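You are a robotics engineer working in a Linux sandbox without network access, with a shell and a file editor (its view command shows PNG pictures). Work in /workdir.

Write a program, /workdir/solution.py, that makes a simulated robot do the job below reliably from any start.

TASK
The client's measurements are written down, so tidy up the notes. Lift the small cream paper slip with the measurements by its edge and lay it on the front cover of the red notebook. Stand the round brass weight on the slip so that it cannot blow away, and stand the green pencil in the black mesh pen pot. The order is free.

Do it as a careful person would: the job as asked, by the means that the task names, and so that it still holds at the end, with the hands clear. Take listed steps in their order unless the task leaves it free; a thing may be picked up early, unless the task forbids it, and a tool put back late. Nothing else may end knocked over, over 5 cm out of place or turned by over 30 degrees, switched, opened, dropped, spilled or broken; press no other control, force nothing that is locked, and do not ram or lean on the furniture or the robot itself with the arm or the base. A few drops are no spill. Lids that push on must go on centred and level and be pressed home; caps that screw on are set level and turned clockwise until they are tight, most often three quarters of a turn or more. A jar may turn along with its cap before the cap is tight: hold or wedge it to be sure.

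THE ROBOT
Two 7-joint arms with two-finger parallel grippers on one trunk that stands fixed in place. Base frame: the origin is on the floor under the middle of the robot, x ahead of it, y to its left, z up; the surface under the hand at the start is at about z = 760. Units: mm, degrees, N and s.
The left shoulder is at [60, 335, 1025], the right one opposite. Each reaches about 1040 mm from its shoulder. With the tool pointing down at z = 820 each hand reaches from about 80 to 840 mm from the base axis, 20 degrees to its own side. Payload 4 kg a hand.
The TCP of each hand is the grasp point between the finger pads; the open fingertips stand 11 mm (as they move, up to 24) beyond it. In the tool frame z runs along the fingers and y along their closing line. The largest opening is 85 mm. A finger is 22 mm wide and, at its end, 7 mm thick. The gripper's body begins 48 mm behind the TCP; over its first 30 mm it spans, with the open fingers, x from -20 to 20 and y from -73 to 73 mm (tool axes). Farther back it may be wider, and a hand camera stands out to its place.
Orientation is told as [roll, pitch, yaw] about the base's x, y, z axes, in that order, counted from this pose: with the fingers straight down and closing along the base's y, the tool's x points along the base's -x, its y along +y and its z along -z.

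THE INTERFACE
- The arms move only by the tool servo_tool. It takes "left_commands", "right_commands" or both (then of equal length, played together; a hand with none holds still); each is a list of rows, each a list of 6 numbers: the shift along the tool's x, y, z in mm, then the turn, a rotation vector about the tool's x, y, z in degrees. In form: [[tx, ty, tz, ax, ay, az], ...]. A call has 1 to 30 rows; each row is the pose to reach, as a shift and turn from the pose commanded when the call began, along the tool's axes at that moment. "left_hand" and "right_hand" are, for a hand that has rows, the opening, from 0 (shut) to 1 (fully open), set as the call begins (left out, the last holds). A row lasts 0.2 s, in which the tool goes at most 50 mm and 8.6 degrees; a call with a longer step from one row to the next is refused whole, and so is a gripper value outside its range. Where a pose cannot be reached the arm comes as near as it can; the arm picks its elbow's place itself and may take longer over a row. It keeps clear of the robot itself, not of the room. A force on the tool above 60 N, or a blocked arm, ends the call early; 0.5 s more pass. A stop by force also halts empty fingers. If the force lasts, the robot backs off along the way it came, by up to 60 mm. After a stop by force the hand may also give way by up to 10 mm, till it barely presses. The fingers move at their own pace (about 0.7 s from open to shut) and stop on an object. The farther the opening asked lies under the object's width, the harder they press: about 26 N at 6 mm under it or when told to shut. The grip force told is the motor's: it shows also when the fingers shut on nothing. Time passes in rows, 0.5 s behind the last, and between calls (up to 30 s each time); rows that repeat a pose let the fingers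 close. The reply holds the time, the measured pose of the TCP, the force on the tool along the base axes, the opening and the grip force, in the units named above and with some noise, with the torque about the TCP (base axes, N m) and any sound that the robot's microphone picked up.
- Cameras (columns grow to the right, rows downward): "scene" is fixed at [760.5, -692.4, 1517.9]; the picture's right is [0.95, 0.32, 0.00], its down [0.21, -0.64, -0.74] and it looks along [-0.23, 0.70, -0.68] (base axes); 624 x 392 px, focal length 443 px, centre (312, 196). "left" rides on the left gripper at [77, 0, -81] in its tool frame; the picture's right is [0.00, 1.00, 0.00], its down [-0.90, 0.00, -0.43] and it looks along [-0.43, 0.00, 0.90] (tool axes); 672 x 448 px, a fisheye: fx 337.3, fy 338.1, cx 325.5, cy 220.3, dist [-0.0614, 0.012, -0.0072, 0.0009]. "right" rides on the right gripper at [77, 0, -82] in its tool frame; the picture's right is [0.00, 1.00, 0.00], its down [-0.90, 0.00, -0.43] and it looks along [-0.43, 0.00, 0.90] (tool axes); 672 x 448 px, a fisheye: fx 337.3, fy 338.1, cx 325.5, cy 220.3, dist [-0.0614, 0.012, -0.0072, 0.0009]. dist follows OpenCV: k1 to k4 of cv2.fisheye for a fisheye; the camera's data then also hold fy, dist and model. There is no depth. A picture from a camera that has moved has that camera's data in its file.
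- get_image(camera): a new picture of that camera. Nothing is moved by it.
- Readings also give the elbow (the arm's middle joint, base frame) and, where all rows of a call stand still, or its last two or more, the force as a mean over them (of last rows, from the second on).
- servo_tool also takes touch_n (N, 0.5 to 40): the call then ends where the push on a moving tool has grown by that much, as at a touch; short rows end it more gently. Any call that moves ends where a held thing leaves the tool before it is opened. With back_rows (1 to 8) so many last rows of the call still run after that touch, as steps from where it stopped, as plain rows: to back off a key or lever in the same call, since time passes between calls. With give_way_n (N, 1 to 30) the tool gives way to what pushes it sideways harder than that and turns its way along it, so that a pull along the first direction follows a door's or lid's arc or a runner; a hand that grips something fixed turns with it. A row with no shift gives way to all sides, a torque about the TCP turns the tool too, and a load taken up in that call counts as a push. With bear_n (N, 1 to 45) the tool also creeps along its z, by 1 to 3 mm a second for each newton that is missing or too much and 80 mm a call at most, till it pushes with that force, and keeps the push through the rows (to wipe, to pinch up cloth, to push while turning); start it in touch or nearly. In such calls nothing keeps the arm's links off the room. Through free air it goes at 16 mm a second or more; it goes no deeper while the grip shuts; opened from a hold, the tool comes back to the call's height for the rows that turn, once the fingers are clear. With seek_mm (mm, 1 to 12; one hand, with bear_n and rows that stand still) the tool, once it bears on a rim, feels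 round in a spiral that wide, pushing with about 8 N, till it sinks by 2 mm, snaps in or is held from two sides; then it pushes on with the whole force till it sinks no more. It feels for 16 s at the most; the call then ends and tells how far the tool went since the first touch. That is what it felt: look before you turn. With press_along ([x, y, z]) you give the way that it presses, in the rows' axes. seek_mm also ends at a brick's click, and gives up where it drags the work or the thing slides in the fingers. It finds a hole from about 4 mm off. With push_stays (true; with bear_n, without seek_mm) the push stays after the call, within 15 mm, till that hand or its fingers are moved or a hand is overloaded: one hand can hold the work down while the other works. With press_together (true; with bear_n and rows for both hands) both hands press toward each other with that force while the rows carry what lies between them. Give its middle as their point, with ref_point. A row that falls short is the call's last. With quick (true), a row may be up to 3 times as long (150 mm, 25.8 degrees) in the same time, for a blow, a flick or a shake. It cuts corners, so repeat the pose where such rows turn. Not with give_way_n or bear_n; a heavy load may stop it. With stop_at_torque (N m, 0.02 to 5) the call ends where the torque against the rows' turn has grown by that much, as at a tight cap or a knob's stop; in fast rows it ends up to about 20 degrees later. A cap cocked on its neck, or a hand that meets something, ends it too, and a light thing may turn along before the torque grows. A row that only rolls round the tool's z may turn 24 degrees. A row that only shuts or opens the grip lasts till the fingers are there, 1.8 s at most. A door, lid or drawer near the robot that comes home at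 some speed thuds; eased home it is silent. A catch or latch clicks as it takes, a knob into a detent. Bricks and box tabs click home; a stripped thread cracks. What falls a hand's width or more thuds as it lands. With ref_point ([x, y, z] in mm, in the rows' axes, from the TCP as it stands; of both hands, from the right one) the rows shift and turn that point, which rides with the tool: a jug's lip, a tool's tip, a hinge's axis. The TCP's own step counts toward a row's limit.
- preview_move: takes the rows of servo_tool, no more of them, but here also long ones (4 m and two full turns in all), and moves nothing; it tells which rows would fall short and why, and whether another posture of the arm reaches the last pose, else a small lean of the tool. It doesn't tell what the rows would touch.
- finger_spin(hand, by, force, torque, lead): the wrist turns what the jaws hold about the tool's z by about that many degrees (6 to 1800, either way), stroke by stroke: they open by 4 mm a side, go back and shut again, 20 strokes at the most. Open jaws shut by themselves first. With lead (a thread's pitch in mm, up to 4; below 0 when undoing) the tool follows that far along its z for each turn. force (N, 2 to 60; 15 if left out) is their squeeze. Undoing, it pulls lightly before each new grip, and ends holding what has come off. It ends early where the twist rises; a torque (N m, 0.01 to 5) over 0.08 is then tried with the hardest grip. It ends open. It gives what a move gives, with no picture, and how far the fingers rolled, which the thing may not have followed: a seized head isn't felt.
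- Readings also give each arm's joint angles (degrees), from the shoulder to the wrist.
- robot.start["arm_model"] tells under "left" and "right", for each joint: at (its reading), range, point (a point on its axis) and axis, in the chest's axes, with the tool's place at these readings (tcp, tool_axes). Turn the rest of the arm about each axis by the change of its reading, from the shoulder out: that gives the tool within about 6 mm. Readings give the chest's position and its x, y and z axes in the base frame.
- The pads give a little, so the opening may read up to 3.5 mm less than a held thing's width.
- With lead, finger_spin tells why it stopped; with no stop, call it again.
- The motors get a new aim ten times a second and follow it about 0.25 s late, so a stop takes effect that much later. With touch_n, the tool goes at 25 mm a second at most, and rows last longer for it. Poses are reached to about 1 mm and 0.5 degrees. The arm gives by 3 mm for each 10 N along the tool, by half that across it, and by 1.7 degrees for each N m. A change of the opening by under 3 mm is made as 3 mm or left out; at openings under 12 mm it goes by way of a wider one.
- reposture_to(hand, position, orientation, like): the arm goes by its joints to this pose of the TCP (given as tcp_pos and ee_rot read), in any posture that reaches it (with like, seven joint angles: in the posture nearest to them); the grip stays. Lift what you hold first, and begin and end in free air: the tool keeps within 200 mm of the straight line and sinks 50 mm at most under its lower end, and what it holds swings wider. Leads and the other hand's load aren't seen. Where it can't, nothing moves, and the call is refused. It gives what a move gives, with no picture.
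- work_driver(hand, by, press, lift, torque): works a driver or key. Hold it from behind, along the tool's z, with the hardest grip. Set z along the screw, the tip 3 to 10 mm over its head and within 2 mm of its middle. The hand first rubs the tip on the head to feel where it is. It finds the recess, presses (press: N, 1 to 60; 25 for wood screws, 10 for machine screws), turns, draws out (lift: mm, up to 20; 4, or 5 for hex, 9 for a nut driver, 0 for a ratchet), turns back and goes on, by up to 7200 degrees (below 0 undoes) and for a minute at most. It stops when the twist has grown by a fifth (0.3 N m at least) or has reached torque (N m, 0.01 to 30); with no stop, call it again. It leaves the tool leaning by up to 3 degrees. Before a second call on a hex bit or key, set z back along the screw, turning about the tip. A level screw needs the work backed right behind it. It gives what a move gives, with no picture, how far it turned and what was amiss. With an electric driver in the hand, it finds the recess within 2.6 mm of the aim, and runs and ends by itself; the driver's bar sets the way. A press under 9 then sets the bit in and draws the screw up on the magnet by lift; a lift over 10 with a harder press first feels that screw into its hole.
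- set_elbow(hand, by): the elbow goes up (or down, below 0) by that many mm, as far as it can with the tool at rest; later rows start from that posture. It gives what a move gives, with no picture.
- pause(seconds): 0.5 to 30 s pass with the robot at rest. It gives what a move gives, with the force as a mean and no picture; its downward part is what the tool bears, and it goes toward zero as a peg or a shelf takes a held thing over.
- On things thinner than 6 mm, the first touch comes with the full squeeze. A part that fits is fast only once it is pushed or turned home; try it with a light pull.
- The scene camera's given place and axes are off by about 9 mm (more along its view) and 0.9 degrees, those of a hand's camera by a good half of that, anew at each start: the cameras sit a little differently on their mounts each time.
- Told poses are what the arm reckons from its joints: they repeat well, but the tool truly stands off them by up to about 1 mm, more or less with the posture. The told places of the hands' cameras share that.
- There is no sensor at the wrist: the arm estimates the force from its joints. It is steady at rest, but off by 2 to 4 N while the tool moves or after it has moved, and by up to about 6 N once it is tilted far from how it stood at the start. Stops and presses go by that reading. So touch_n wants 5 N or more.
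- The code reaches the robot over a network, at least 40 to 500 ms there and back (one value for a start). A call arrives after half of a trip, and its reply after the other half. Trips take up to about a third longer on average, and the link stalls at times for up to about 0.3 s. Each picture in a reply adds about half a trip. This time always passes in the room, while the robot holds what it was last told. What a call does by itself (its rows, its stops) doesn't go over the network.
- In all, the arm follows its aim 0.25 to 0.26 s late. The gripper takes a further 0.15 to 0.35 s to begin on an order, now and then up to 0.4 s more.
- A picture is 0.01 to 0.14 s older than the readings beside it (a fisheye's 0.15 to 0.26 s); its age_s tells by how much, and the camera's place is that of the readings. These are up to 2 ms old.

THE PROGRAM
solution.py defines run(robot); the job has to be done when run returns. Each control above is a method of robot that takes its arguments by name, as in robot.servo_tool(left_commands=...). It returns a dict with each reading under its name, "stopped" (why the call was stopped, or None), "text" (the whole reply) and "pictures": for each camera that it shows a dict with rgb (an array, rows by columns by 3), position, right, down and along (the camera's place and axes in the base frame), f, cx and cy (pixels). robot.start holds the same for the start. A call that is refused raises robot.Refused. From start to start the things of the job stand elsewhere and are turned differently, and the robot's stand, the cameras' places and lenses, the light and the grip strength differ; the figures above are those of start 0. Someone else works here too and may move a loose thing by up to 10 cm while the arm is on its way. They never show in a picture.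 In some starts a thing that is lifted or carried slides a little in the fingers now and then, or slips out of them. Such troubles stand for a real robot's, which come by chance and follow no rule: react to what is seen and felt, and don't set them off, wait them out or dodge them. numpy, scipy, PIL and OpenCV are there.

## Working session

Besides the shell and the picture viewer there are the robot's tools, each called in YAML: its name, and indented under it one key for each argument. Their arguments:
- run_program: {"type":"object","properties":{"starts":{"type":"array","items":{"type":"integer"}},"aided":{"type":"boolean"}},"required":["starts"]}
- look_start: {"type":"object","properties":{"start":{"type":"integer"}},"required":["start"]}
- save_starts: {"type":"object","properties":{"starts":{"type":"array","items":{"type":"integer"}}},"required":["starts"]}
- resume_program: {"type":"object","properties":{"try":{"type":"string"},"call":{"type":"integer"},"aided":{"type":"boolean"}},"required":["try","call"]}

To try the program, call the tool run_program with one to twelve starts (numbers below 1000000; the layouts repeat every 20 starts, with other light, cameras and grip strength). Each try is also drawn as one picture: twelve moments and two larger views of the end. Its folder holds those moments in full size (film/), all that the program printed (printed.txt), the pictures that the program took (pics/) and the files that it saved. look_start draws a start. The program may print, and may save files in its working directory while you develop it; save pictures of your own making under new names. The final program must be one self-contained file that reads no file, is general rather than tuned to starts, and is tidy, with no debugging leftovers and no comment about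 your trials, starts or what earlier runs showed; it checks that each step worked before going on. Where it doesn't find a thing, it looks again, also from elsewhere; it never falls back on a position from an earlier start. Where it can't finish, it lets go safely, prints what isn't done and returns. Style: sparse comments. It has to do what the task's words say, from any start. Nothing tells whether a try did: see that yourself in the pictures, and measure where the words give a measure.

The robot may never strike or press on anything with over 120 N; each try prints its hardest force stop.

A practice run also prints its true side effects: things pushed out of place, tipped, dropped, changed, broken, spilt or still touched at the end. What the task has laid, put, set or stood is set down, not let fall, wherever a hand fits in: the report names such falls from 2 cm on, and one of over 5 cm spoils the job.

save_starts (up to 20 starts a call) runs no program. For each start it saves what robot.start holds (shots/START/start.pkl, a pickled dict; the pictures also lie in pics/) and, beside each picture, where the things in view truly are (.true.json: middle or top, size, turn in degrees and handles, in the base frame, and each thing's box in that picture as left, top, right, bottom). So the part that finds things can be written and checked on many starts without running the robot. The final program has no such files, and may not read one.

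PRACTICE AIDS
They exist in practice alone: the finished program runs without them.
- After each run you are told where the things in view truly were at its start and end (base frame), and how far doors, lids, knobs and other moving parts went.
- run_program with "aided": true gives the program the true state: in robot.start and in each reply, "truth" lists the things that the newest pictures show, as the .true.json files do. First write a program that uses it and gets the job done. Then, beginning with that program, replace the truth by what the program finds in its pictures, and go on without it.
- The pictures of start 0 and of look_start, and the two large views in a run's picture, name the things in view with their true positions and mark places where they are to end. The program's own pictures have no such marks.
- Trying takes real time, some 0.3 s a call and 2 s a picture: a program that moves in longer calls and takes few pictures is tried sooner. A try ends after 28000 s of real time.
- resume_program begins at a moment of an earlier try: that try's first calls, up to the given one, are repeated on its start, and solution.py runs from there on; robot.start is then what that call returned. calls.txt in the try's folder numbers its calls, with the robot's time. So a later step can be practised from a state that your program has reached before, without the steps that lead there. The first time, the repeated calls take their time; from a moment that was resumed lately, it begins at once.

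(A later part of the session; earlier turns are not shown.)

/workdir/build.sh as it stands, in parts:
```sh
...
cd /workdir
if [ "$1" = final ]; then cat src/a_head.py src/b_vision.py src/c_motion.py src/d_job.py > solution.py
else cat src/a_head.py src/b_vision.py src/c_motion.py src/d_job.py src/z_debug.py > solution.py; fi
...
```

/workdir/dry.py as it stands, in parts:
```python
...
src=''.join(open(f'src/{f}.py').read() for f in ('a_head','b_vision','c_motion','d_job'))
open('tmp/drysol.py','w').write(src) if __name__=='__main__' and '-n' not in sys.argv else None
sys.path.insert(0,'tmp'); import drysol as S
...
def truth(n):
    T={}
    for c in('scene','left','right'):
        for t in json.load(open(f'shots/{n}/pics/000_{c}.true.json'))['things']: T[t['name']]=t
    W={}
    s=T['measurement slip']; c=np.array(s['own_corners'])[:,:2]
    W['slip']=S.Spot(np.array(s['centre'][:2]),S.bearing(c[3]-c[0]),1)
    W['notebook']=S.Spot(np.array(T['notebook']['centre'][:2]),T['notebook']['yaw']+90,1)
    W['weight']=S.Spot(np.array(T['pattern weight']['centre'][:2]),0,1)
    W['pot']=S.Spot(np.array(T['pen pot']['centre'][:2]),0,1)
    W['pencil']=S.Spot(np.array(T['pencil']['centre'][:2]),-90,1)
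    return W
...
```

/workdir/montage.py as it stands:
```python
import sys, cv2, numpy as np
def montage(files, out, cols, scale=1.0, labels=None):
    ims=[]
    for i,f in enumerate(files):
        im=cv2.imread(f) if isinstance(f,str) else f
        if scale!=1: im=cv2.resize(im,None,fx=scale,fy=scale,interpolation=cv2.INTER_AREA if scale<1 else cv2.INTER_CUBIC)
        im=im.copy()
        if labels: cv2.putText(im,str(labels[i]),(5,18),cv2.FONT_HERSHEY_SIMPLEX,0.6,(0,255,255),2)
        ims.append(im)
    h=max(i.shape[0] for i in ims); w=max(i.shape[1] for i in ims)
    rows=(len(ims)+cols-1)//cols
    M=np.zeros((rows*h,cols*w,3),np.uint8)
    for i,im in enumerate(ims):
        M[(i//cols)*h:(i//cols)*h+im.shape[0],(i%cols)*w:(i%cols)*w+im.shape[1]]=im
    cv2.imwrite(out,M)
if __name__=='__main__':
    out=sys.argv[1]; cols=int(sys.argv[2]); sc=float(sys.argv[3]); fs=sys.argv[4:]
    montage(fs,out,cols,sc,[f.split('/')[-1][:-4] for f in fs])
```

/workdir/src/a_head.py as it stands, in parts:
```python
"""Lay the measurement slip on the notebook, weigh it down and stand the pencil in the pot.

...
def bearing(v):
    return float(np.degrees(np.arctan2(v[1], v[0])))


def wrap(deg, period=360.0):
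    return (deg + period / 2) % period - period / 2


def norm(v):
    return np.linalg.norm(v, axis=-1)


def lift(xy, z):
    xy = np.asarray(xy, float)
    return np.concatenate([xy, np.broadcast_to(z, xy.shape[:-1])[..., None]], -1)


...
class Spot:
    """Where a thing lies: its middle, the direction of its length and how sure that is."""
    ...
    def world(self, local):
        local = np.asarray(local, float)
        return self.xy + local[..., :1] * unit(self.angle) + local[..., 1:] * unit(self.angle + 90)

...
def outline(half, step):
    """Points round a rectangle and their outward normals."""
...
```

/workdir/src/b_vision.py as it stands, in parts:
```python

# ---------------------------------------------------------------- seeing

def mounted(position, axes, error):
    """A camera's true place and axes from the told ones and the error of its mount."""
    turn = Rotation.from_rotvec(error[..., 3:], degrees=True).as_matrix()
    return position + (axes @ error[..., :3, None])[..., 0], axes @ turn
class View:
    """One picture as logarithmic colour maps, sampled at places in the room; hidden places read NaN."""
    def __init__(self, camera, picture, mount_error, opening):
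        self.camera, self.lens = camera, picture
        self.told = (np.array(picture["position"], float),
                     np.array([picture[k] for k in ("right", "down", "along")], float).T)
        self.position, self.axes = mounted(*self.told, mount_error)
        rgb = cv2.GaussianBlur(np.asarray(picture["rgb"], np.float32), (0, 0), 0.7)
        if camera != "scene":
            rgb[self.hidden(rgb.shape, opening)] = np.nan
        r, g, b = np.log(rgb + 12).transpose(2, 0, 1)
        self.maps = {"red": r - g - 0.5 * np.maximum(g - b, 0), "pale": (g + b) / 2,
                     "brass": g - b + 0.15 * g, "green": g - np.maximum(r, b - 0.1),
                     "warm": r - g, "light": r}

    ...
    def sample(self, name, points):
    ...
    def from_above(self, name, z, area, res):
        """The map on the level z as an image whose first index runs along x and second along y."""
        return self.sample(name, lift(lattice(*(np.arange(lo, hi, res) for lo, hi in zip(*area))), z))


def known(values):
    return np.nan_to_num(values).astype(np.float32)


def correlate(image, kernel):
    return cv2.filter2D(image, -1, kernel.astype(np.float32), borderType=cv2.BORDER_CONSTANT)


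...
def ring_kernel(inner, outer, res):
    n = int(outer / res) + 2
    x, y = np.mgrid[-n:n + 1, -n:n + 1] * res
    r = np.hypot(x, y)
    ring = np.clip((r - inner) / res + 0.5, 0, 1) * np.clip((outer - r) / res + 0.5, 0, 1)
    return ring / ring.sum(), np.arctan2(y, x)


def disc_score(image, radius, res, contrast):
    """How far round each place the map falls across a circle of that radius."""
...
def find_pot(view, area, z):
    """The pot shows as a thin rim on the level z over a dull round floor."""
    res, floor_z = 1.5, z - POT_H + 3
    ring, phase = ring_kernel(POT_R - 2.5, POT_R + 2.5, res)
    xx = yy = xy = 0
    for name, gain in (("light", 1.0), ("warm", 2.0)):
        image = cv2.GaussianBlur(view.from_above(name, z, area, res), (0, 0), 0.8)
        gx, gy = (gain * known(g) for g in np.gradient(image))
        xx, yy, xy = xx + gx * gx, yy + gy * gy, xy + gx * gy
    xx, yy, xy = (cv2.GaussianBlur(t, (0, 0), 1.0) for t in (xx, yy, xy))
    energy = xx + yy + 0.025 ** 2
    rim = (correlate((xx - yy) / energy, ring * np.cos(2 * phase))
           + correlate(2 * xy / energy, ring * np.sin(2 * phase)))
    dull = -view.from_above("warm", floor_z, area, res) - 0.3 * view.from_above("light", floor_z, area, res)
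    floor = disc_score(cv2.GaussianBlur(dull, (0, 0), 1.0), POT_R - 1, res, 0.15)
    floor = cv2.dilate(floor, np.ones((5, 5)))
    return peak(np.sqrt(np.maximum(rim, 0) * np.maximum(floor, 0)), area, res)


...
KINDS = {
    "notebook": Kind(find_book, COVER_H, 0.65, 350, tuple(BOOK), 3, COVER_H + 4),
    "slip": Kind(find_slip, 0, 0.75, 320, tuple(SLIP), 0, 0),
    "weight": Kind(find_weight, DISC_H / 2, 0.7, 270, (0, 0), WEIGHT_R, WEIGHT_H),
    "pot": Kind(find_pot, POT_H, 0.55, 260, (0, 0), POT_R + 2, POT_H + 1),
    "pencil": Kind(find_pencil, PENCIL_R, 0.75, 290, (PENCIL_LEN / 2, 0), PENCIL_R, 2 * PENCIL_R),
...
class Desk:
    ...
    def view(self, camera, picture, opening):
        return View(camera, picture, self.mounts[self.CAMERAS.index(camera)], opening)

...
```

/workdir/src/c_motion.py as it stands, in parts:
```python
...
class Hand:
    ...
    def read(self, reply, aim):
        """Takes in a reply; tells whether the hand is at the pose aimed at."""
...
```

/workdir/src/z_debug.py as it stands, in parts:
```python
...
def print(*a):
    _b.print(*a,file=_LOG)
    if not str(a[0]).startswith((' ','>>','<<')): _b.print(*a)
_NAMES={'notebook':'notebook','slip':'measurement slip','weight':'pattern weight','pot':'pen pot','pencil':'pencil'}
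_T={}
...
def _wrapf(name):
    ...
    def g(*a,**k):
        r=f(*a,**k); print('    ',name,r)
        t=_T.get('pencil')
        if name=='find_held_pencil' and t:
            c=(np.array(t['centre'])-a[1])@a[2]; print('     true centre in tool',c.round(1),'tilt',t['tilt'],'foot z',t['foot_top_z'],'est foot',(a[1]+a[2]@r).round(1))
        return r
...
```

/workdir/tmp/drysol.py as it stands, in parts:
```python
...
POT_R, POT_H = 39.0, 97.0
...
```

```bash
cd /workdir && cat > ev.py <<'EOF'
"""Detector regression on pictures of aided runs: python3 ev.py kind,kind run_dirs..."""
import sys, json, glob, os, numpy as np, warnings, pickle
from PIL import Image
from multiprocessing import Pool
warnings.simplefilter('ignore')
import cv2; cv2.setNumThreads(1)
S={}; import types
M=types.ModuleType('M'); sys.modules['M']=M
exec(compile(open('src/a_head.py').read()+open('src/b_vision.py').read(),'vis','exec'),M.__dict__)
NAMES={'notebook':'notebook','slip':'measurement slip','weight':'pattern weight','pot':'pen pot','pencil':'pencil'}
def load(f,w=85):
    p=json.load(open(f[:-4]+'.json')); p['rgb']=np.array(Image.open(f).convert('RGB'))
    return M.View(f[:-4].split('_')[-1],p,np.zeros(6),w)
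def items(d):
    fs=[f for f in sorted(glob.glob(d+'/pics/*.png')) if not os.path.basename(f).startswith('000')]
    if not os.path.exists(d+'/pics.jsonl'): return []
    js=[json.loads(l) for l in open(d+'/pics.jsonl')]
    return [(f,j) for f,j in zip(fs,js) if j['truth'] is not None] if len(fs)==len(js) else []
def one(a):
    f,j,kinds=a; v=load(f,j['w'] if j['w'] is not None else 85); out=[]
    T={t['name']:t for t in j['truth']}
    for k in kinds:
        K=M.KINDS[k]; t=T.get(NAMES[k]); z=760+K.level
        if t and k in('slip','weight','pencil'):
            foot=t['foot_top_z'][0] if 'foot_top_z' in t else t['centre'][2]
            if 770<foot<776: z+=13
            elif foot>776 or (k=='pencil' and t['tilt']<80): t=dict(t,air=True)
        s=K.find(v,M.WORK_AREA,z)
        err=vis=dist=None
        if t:
            c=np.array(t['centre'][:2]); err=float(np.linalg.norm(s.xy-c)); dist=float(np.linalg.norm(M.lift(c,z)-v.position))
            ang={'slip':M.bearing(np.subtract(t['own_corners'][3],t['own_corners'][0])) if k=='slip' else 0,'notebook':t.get('yaw',0)+90,'pencil':90}.get(k,0)
            pts=M.Spot(c,ang).world(M.outline(np.array(K.half)+K.radius+6,10)[0])
            vis=0. if t.get('air') else float(np.isfinite(v.sample('red',M.lift(pts,z))).mean())
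        out.append((f,k,s.score,err,vis,dist,s.angle,s.xy.round().tolist()))
    return out
if __name__=='__main__':
    kinds=sys.argv[1].split(','); its=[(f,j,kinds) for d in sys.argv[2:] for f,j in items(d)]
    with Pool(2) as p: R=sum(p.map(one,its,4),[])
    pickle.dump(R,open('tmp/ev.pkl','wb'))
    for k in kinds:
        sure=M.KINDS[k].sure; r=[x for x in R if x[1]==k]
        lim=lambda x:55 if 'scene' in x[0] else 22+0.02*(x[5] or 0)
        false=sorted([x for x in r if x[3] is None or x[3]>lim(x)],key=lambda x:-x[2])
        close=[x for x in r if x[4]==1 and x[5]<400]; scene=[x for x in r if x[4]==1 and 'scene' in x[0]]
        hit=lambda x,f=1:x[2]>=sure*f and x[3]<=lim(x)
        print(f'== {k}: close {sum(hit(x,.8) for x in close)}/{len(close)} scene {sum(map(hit,scene))}/{len(scene)} sure={sure}')
        short=lambda x:x[0].replace('runs/','').replace('/pics','').replace('start','')[:-4]
        print('  worst close:',[(short(x),round(x[2],2),round(x[3])) for x in sorted(close,key=lambda x:x[2])[:6]])
        print('  top false:',[(short(x),round(x[2],2),x[3] and round(x[3]),x[7]) for x in false[:6]])
        if k=='pencil': print('  flipped:',[(short(x),round(x[2],2)) for x in r if x[3] is not None and x[3]<60 and x[2]>.6 and abs(M.wrap(x[6]-270))>90])
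EOF
time OMP_NUM_THREADS=1 python3 ev.py notebook,slip,weight,pot,pencil runs/012* runs/013*
```

```text
== notebook: close 27/27 scene 78/88 sure=0.65
  worst close: [('012_7/009_right', 0.85, 7), ('012_13/027_left', 0.88, 9), ('012_18/057_left', 0.92, 12), ('012_15/058_left', 0.95, 4), ('012_17/057_left', 0.96, 3), ('012_17/019_left', 0.96, 5)]
  top false: [('012_17/036_left', 0.42, 54, [418.0, 179.0]), ('012_16/096_right', 0.42, 40, [313.0, 60.0]), ('012_11/127_right', 0.4, 43, [336.0, 167.0]), ('012_11/023_left', 0.39, 42, [299.0, 242.0]), ('012_9/005_right', 0.33, 38, [308.0, 66.0]), ('012_10/009_right', 0.32, 45, [595.0, 38.0])]
== slip: close 52/52 scene 71/73 sure=0.75
  worst close: [('012_12/036_left', 0.86, 8), ('012_10/037_left', 0.86, 7), ('012_16/036_left', 0.89, 9), ('012_18/036_left', 0.9, 10), ('012_17/036_left', 0.91, 3), ('012_13/044_left', 0.94, 6)]
  top false: [('012_13/023_left', 0.71, 364, [351.0, 84.0]), ('012_13/027_left', 0.69, 359, [358.0, 80.0]), ('012_13/067_left', 0.68, 43, [372.0, 178.0]), ('012_16/009_right', 0.65, 377, [329.0, 72.0]), ('012_18/119_left', 0.63, 52, [478.0, 72.0]), ('012_7/049_right', 0.63, 100, [327.0, 112.0])]
== weight: close 41/41 scene 68/76 sure=0.7
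  worst close: [('012_12/086_right', 0.88, 3), ('012_13/031_left', 0.96, 9), ('013_15/042_right', 0.96, 1), ('012_12/057_left', 0.97, 14), ('013_11/013_right', 0.97, 8), ('012_14/086_right', 0.98, 6)]
  top false: [('012_8/068_scene', 0.65, 70, [339.0, 197.0]), ('012_14/071_scene', 0.64, 58, [245.0, 42.0]), ('012_16/080_scene', 0.55, 61, [260.0, 68.0]), ('012_12/009_right', 0.31, 391, [417.0, -203.0]), ('012_11/138_right', 0.31, 655, [777.0, -255.0]), ('012_12/046_left', 0.3, 207, [484.0, -13.0])]
== pot: close 52/52 scene 79/88 sure=0.55
  worst close: [('013_3/021_right', 0.49, 6), ('013_2/021_right', 0.51, 6), ('012_17/082_right', 0.52, 10), ('012_13/089_right', 0.54, 7), ('013_15/013_right', 0.54, 1), ('012_15/120_right', 0.55, 5)]
  top false: [('012_8/105_left', 0.57, 418, [370.0, 186.0]), ('012_7/108_left', 0.54, 385, [326.0, 192.0]), ('012_9/118_left', 0.54, 526, [345.0, 146.0]), ('012_10/080_right', 0.49, 331, [574.0, 44.0]), ('012_18/019_left', 0.48, 418, [417.0, -58.0]), ('012_15/129_left', 0.48, 592, [270.0, 89.0])]
== pencil: close 59/70 scene 32/37 sure=0.75
  worst close: [('013_2/025_right', 0.43, 20), ('013_2/013_right', 0.43, 20), ('013_2/029_right', 0.43, 20), ('013_2/009_right', 0.46, 20), ('013_3/013_right', 0.47, 16), ('013_3/025_right', 0.48, 14)]
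  top false: [('012_8/098_scene', 1.0, 216, [320.0, -145.0]), ('012_9/111_scene', 1.0, 190, [484.0, -340.0]), ('012_14/098_scene', 0.99, 192, [380.0, -241.0]), ('012_14/100_scene', 0.96, 163, [448.0, -324.0]), ('012_18/121_scene', 0.89, 91, [746.0, -322.0]), ('012_11/138_right', 0.84, 132, [771.0, -236.0])]
  flipped: []
real	3m11.475s
user	5m57.847s
sys	0m14.964s
```

```bash
cd /workdir && R=runs; python3 montage.py tmp/m.png 3 0.7 $R/013_start2/pics/025_right.png $R/013_start3/pics/013_right.png $R/013_start3/pics/021_right.png $R/012_start13/pics/023_left.png $R/012_start8/pics/105_left.png $R/012_start12/pics/036_left.png
```

```text
(no output)
```

View /workdir/tmp/m.png

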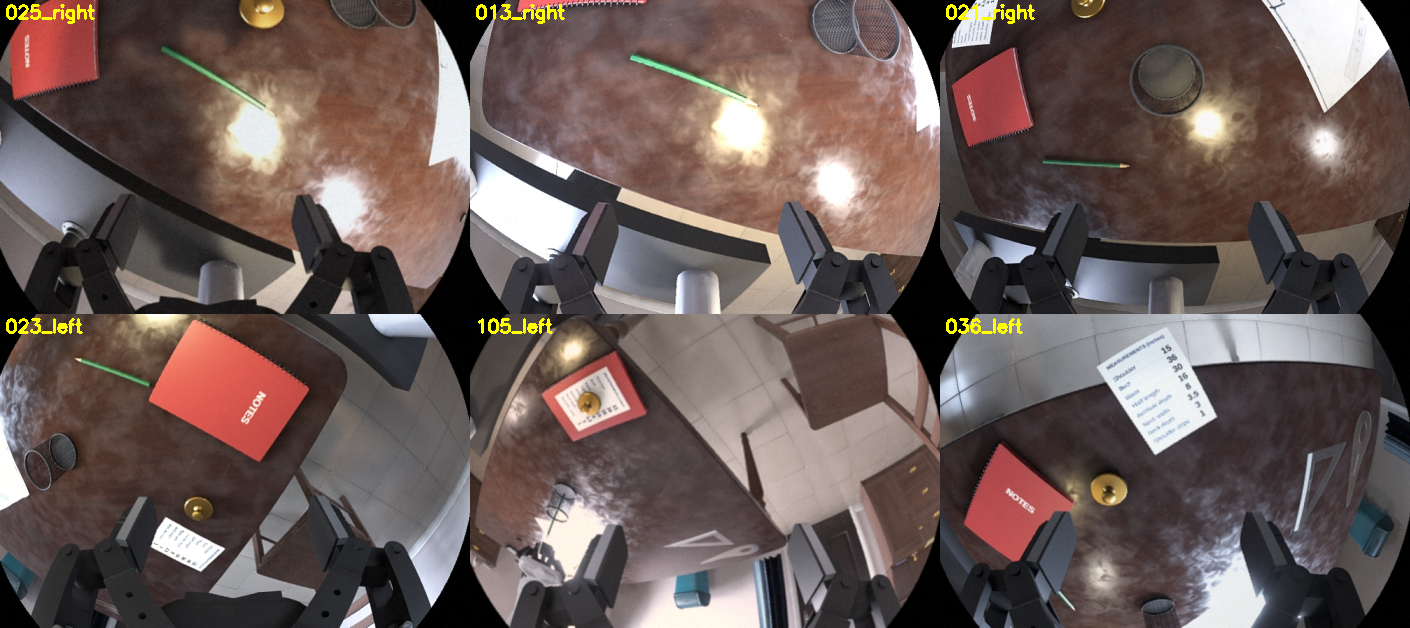

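```bash
cd /workdir && echo "refused:"; grep -l REFUSED runs/01[0-3]*/{log,printed}.txt 2>/dev/null; echo "take widths:"; cat runs/012*/log.txt | grep "servo [a-z]* 1 {'[a-z]*_hand': 0.0}" | sed 's/.* w=\([0-9.]*\).*/\1/' | sort -n | uniq -c | tr '\n' ';'; echo; grep -h -A1 "find_held" runs/012*/log.txt | grep -v '^--' | paste - - | sed 's/  */ /g' | cut -c1-170; grep -h "choose right n=50" runs/012*/log.txt | uniq | cut -c20-140
```

```text
refused:
take widths:
      1 0.0;      1 1.1;      1 1.2;      2 1.3;      2 1.5;      3 1.6;      3 1.7;      2 7.9;      7 8.0;      2 8.1;      1 8.2;      1 18.1;      3 18.2;      3 18.3;      2 18.4;      1 18.5;      2 18.8;      3 18.9;
 find_held_pencil [99.46410342 0. 92.75177697]	 true centre in tool [28.4 0.3 31.7] tilt 8 foot z [890.0, 1062.0] est foot [ 492.7 -266.4 883.6]
 find_held_pencil [91.6949049 0. 94.95285364]	 true centre in tool [25.7 0.1 32.5] tilt 8 foot z [890.0, 1062.0] est foot [ 636.5 -188.8 885.8]
 find_held_pencil [91.6949049 0. 94.95285364]	 true centre in tool [26.9 -0.9 30.9] tilt 8 foot z [891.0, 1063.0] est foot [ 637.9 -174.4 886.3]
 find_held_pencil [97.11087305 0. 93.77888001]	 true centre in tool [28.3 -0.5 31.2] tilt 8 foot z [892.0, 1064.0] est foot [ 592.6 -217.3 885.8]
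 find_held_pencil [92.38956327 0. 95.67219345]	 true centre in tool [28.1 -0.5 31.5] tilt 8 foot z [891.0, 1062.0] est foot [ 565.5 -202.4 885.6]
 find_held_pencil [95.67219345 0. 92.38956327]	 true centre in tool [27.9 -0.4 31.3] tilt 8 foot z [891.0, 1063.0] est foot [ 681.4 -215.8 886.6]
 find_held_pencil [96.53868861 0. 90.02378353]	 true centre in tool [27.2 0.5 30.6] tilt 8 foot z [893.0, 1064.0] est foot [ 574.7 -125.6 887.9]
 find_held_pencil [93.63624801 0. 84.3104564 ]	 true centre in tool [26.4 -0.3 30.5] tilt 8 foot z [891.0, 1063.0] est foot [ 515.9 -181.2 892.5]
 find_held_pencil [91.92388155 0. 91.92388155]	 true centre in tool [25.9 -0.5 30.2] tilt 8 foot z [893.0, 1065.0] est foot [ 736.3 -187.1 889.3]
 find_held_pencil [90.50966799 0. 90.50966799]	 true centre in tool [27.2 -0.1 31.6] tilt 8 foot z [891.0, 1063.0] est foot [ 431.7 -128.7 891.2]
 find_held_pencil [95.67219345 0. 92.38956327]	 true centre in tool [27. -0.1 29.5] tilt 8 foot z [892.0, 1063.0] est foot [ 500.8 -123.9 885.7]
 find_held_pencil [95.67219345 0. 92.38956327]	 true centre in tool [27. -1.4 30.3] tilt 8 foot z [893.0, 1065.0] est foot [ 646.4 -195.3 887.3]
50 0.4s (38.1, [448.0, -213.0, 852.0, -90.0, -42.0, 0.0], [520.0, -275.0, 981.0, -15.0, 40.0, 0.0])
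50 0.4s (24.0, [401.0, -112.0, 852.0, -90.0, -42.0, 0.0], [657.0, -195.0, 981.0, -15.0, 40.0, 0.0])
50 0.4s (29.2, [450.0, -162.0, 852.0, -90.0, -42.0, 0.0], [643.0, -195.0, 981.0, -75.0, 40.0, 0.0])
50 0.4s (30.7, [400.0, -112.0, 852.0, -90.0, -42.0, 0.0], [593.0, -191.0, 981.0, -270.0, 40.0, 0.0])
50 0.4s (20.8, [401.0, -212.0, 852.0, -90.0, -42.0, 0.0], [575.0, -222.0, 981.0, -60.0, 40.0, 0.0])
50 0.4s (28.8, [401.0, -163.0, 852.0, -90.0, -42.0, 0.0], [706.0, -224.0, 981.0, -15.0, 40.0, 0.0])
50 0.4s (25.2, [397.0, -162.0, 852.0, -90.0, -42.0, 0.0], [594.0, -146.0, 981.0, -45.0, 40.0, 0.0])
50 0.4s (18.3, [400.0, -161.0, 852.0, -90.0, -42.0, 0.0], [544.0, -190.0, 981.0, -15.0, 40.0, 0.0])
50 0.4s (24.2, [451.0, -160.0, 852.0, -90.0, -42.0, 0.0], [752.0, -205.0, 981.0, -45.0, 40.0, 0.0])
50 0.4s (57.0, [398.0, -114.0, 852.0, -91.0, -42.0, 0.0], [454.0, -136.0, 981.0, -16.0, 40.0, 0.0])
50 0.5s (57.0, [398.0, -114.0, 852.0, -91.0, -42.0, 0.0], [454.0, -136.0, 981.0, -16.0, 40.0, 0.0])
50 0.4s (38.9, [399.0, -161.0, 852.0, -90.0, -42.0, 0.0], [507.0, -151.0, 981.0, -75.0, 40.0, 0.0])
50 0.4s (23.3, [401.0, -211.0, 852.0, -90.0, -42.0, 0.0], [652.0, -220.0, 981.0, -75.0, 40.0, 0.0])
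```

```bash
cd /workdir && cat > tmp/potparts.py <<'EOF'
import sys; sys.path.insert(0,'.')
import ev, pickle, numpy as np, cv2
M=ev.M
R=[x for x in pickle.load(open('tmp/ev.pkl','rb')) if x[1]=='pot']
close=sorted([x for x in R if x[4]==1 and x[5]<400],key=lambda x:x[2])[:6]
false=sorted([x for x in R if x[3] is None or x[3]>60],key=lambda x:-x[2])[:6]
tiles=[]
for x in close+false:
    v=ev.load(x[0]); c=np.array(x[7]); area=(c-70,c+70)
    col=[]
    for z in(760+97,763):
        im=np.stack([v.from_above(n,z,area,0.7) for n in('light','warm')],-1)
        g=np.nan_to_num(im[...,0]-im[...,1]); r=np.nan_to_num(im[...,0])
        t=np.clip(np.exp(np.stack([g,g,r],-1))-12,0,255).astype(np.uint8).copy(); cv2.circle(t,(100,100),int(39/.7),(0,255,0),1); col.append(t[:200,:200])
    tiles.append(np.vstack(col))
cv2.imwrite('tmp/m.png',np.vstack([np.hstack(tiles[:6]),np.hstack(tiles[6:])]))
EOF
python3 tmp/potparts.py
```

```text
(no output)
```

View /workdir/tmp/m.png

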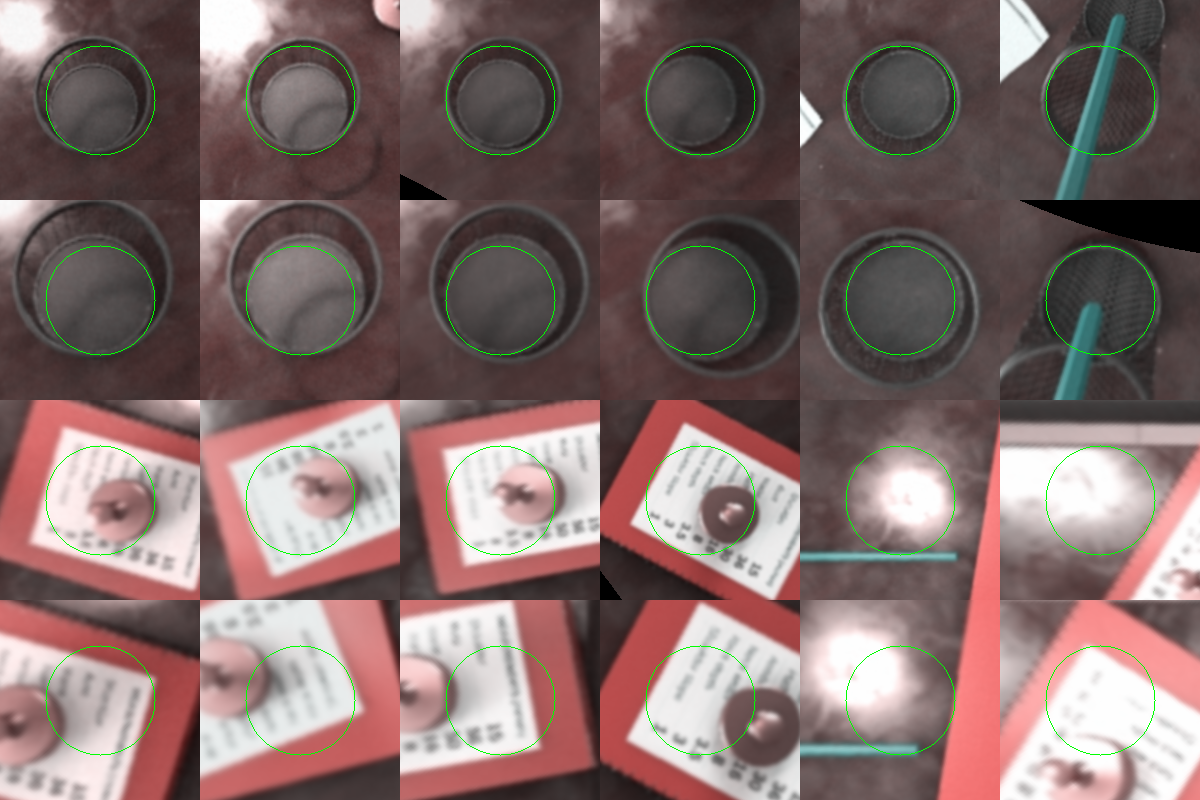

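```bash
cd /workdir && python3 - <<'EOF'
p='src/b_vision.py'; s=open(p).read()
s=s.replace('''    dull = -view.from_above("warm", floor_z, area, res) - 0.3 * view.from_above("light", floor_z, area, res)
    floor = disc_score(cv2.GaussianBlur(dull, (0, 0), 1.0), POT_R - 1, res, 0.15)
    floor = cv2.dilate(floor, np.ones((5, 5)))
''','''    warm, light = (view.from_above(name, floor_z, area, res) for name in ("warm", "light"))
    floor = disc_score(cv2.GaussianBlur(-warm - 0.3 * light, (0, 0), 1.0), POT_R, res, 0.15)
    dark = correlate(known(np.clip((WHITE - 0.15 - light) / 0.3, 0, 1)), ring_kernel(-res, POT_R - 5, res)[0])
    floor = cv2.dilate(floor * dark, np.ones((5, 5)))
''')
s=s.replace('''"pale": (g + b) / 2,
''','''"pale": (g + b) / 2 - np.maximum(r - g - 0.25, 0),
''')
s=s.replace('''# ---------------------------------------------------------------- seeing
''','''# ---------------------------------------------------------------- seeing

WHITE = np.log(255 + 12)

''')
open(p,'w').write(s)
EOF
cat > tmp/pottune.py <<'EOF'
import sys; sys.path.insert(0,'.')
import ev, pickle, numpy as np
M=ev.M
R=[x for x in pickle.load(open('tmp/ev.pkl','rb')) if x[1]=='pot']
close=[x for x in R if x[4]==1 and x[5]<400]; scene=[x for x in R if x[4]==1 and 'scene' in x[0] and x[3]<55][::2]
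V=[(ev.load(x[0]),np.array(x[7])) for x in close+scene]
for r in (39,40,41,42,43):
    M.POT_R=r
    s=np.array([M.find_pot(v,(c-60,c+60),857).score for v,c in V]); a,b=s[:len(close)],s[len(close):]
    print(r,np.percentile(a,[0,10,50]).round(2),np.percentile(b,[0,10,50]).round(2))
EOF
python3 tmp/pottune.py
```

```text
39 [0.51 0.58 0.68] [0.54 0.55 0.67]
40 [0.53 0.6  0.71] [0.55 0.56 0.71]
41 [0.56 0.61 0.72] [0.57 0.59 0.75]
42 [0.58 0.62 0.71] [0.57 0.61 0.78]
43 [0.52 0.6  0.67] [0.56 0.62 0.78]
```

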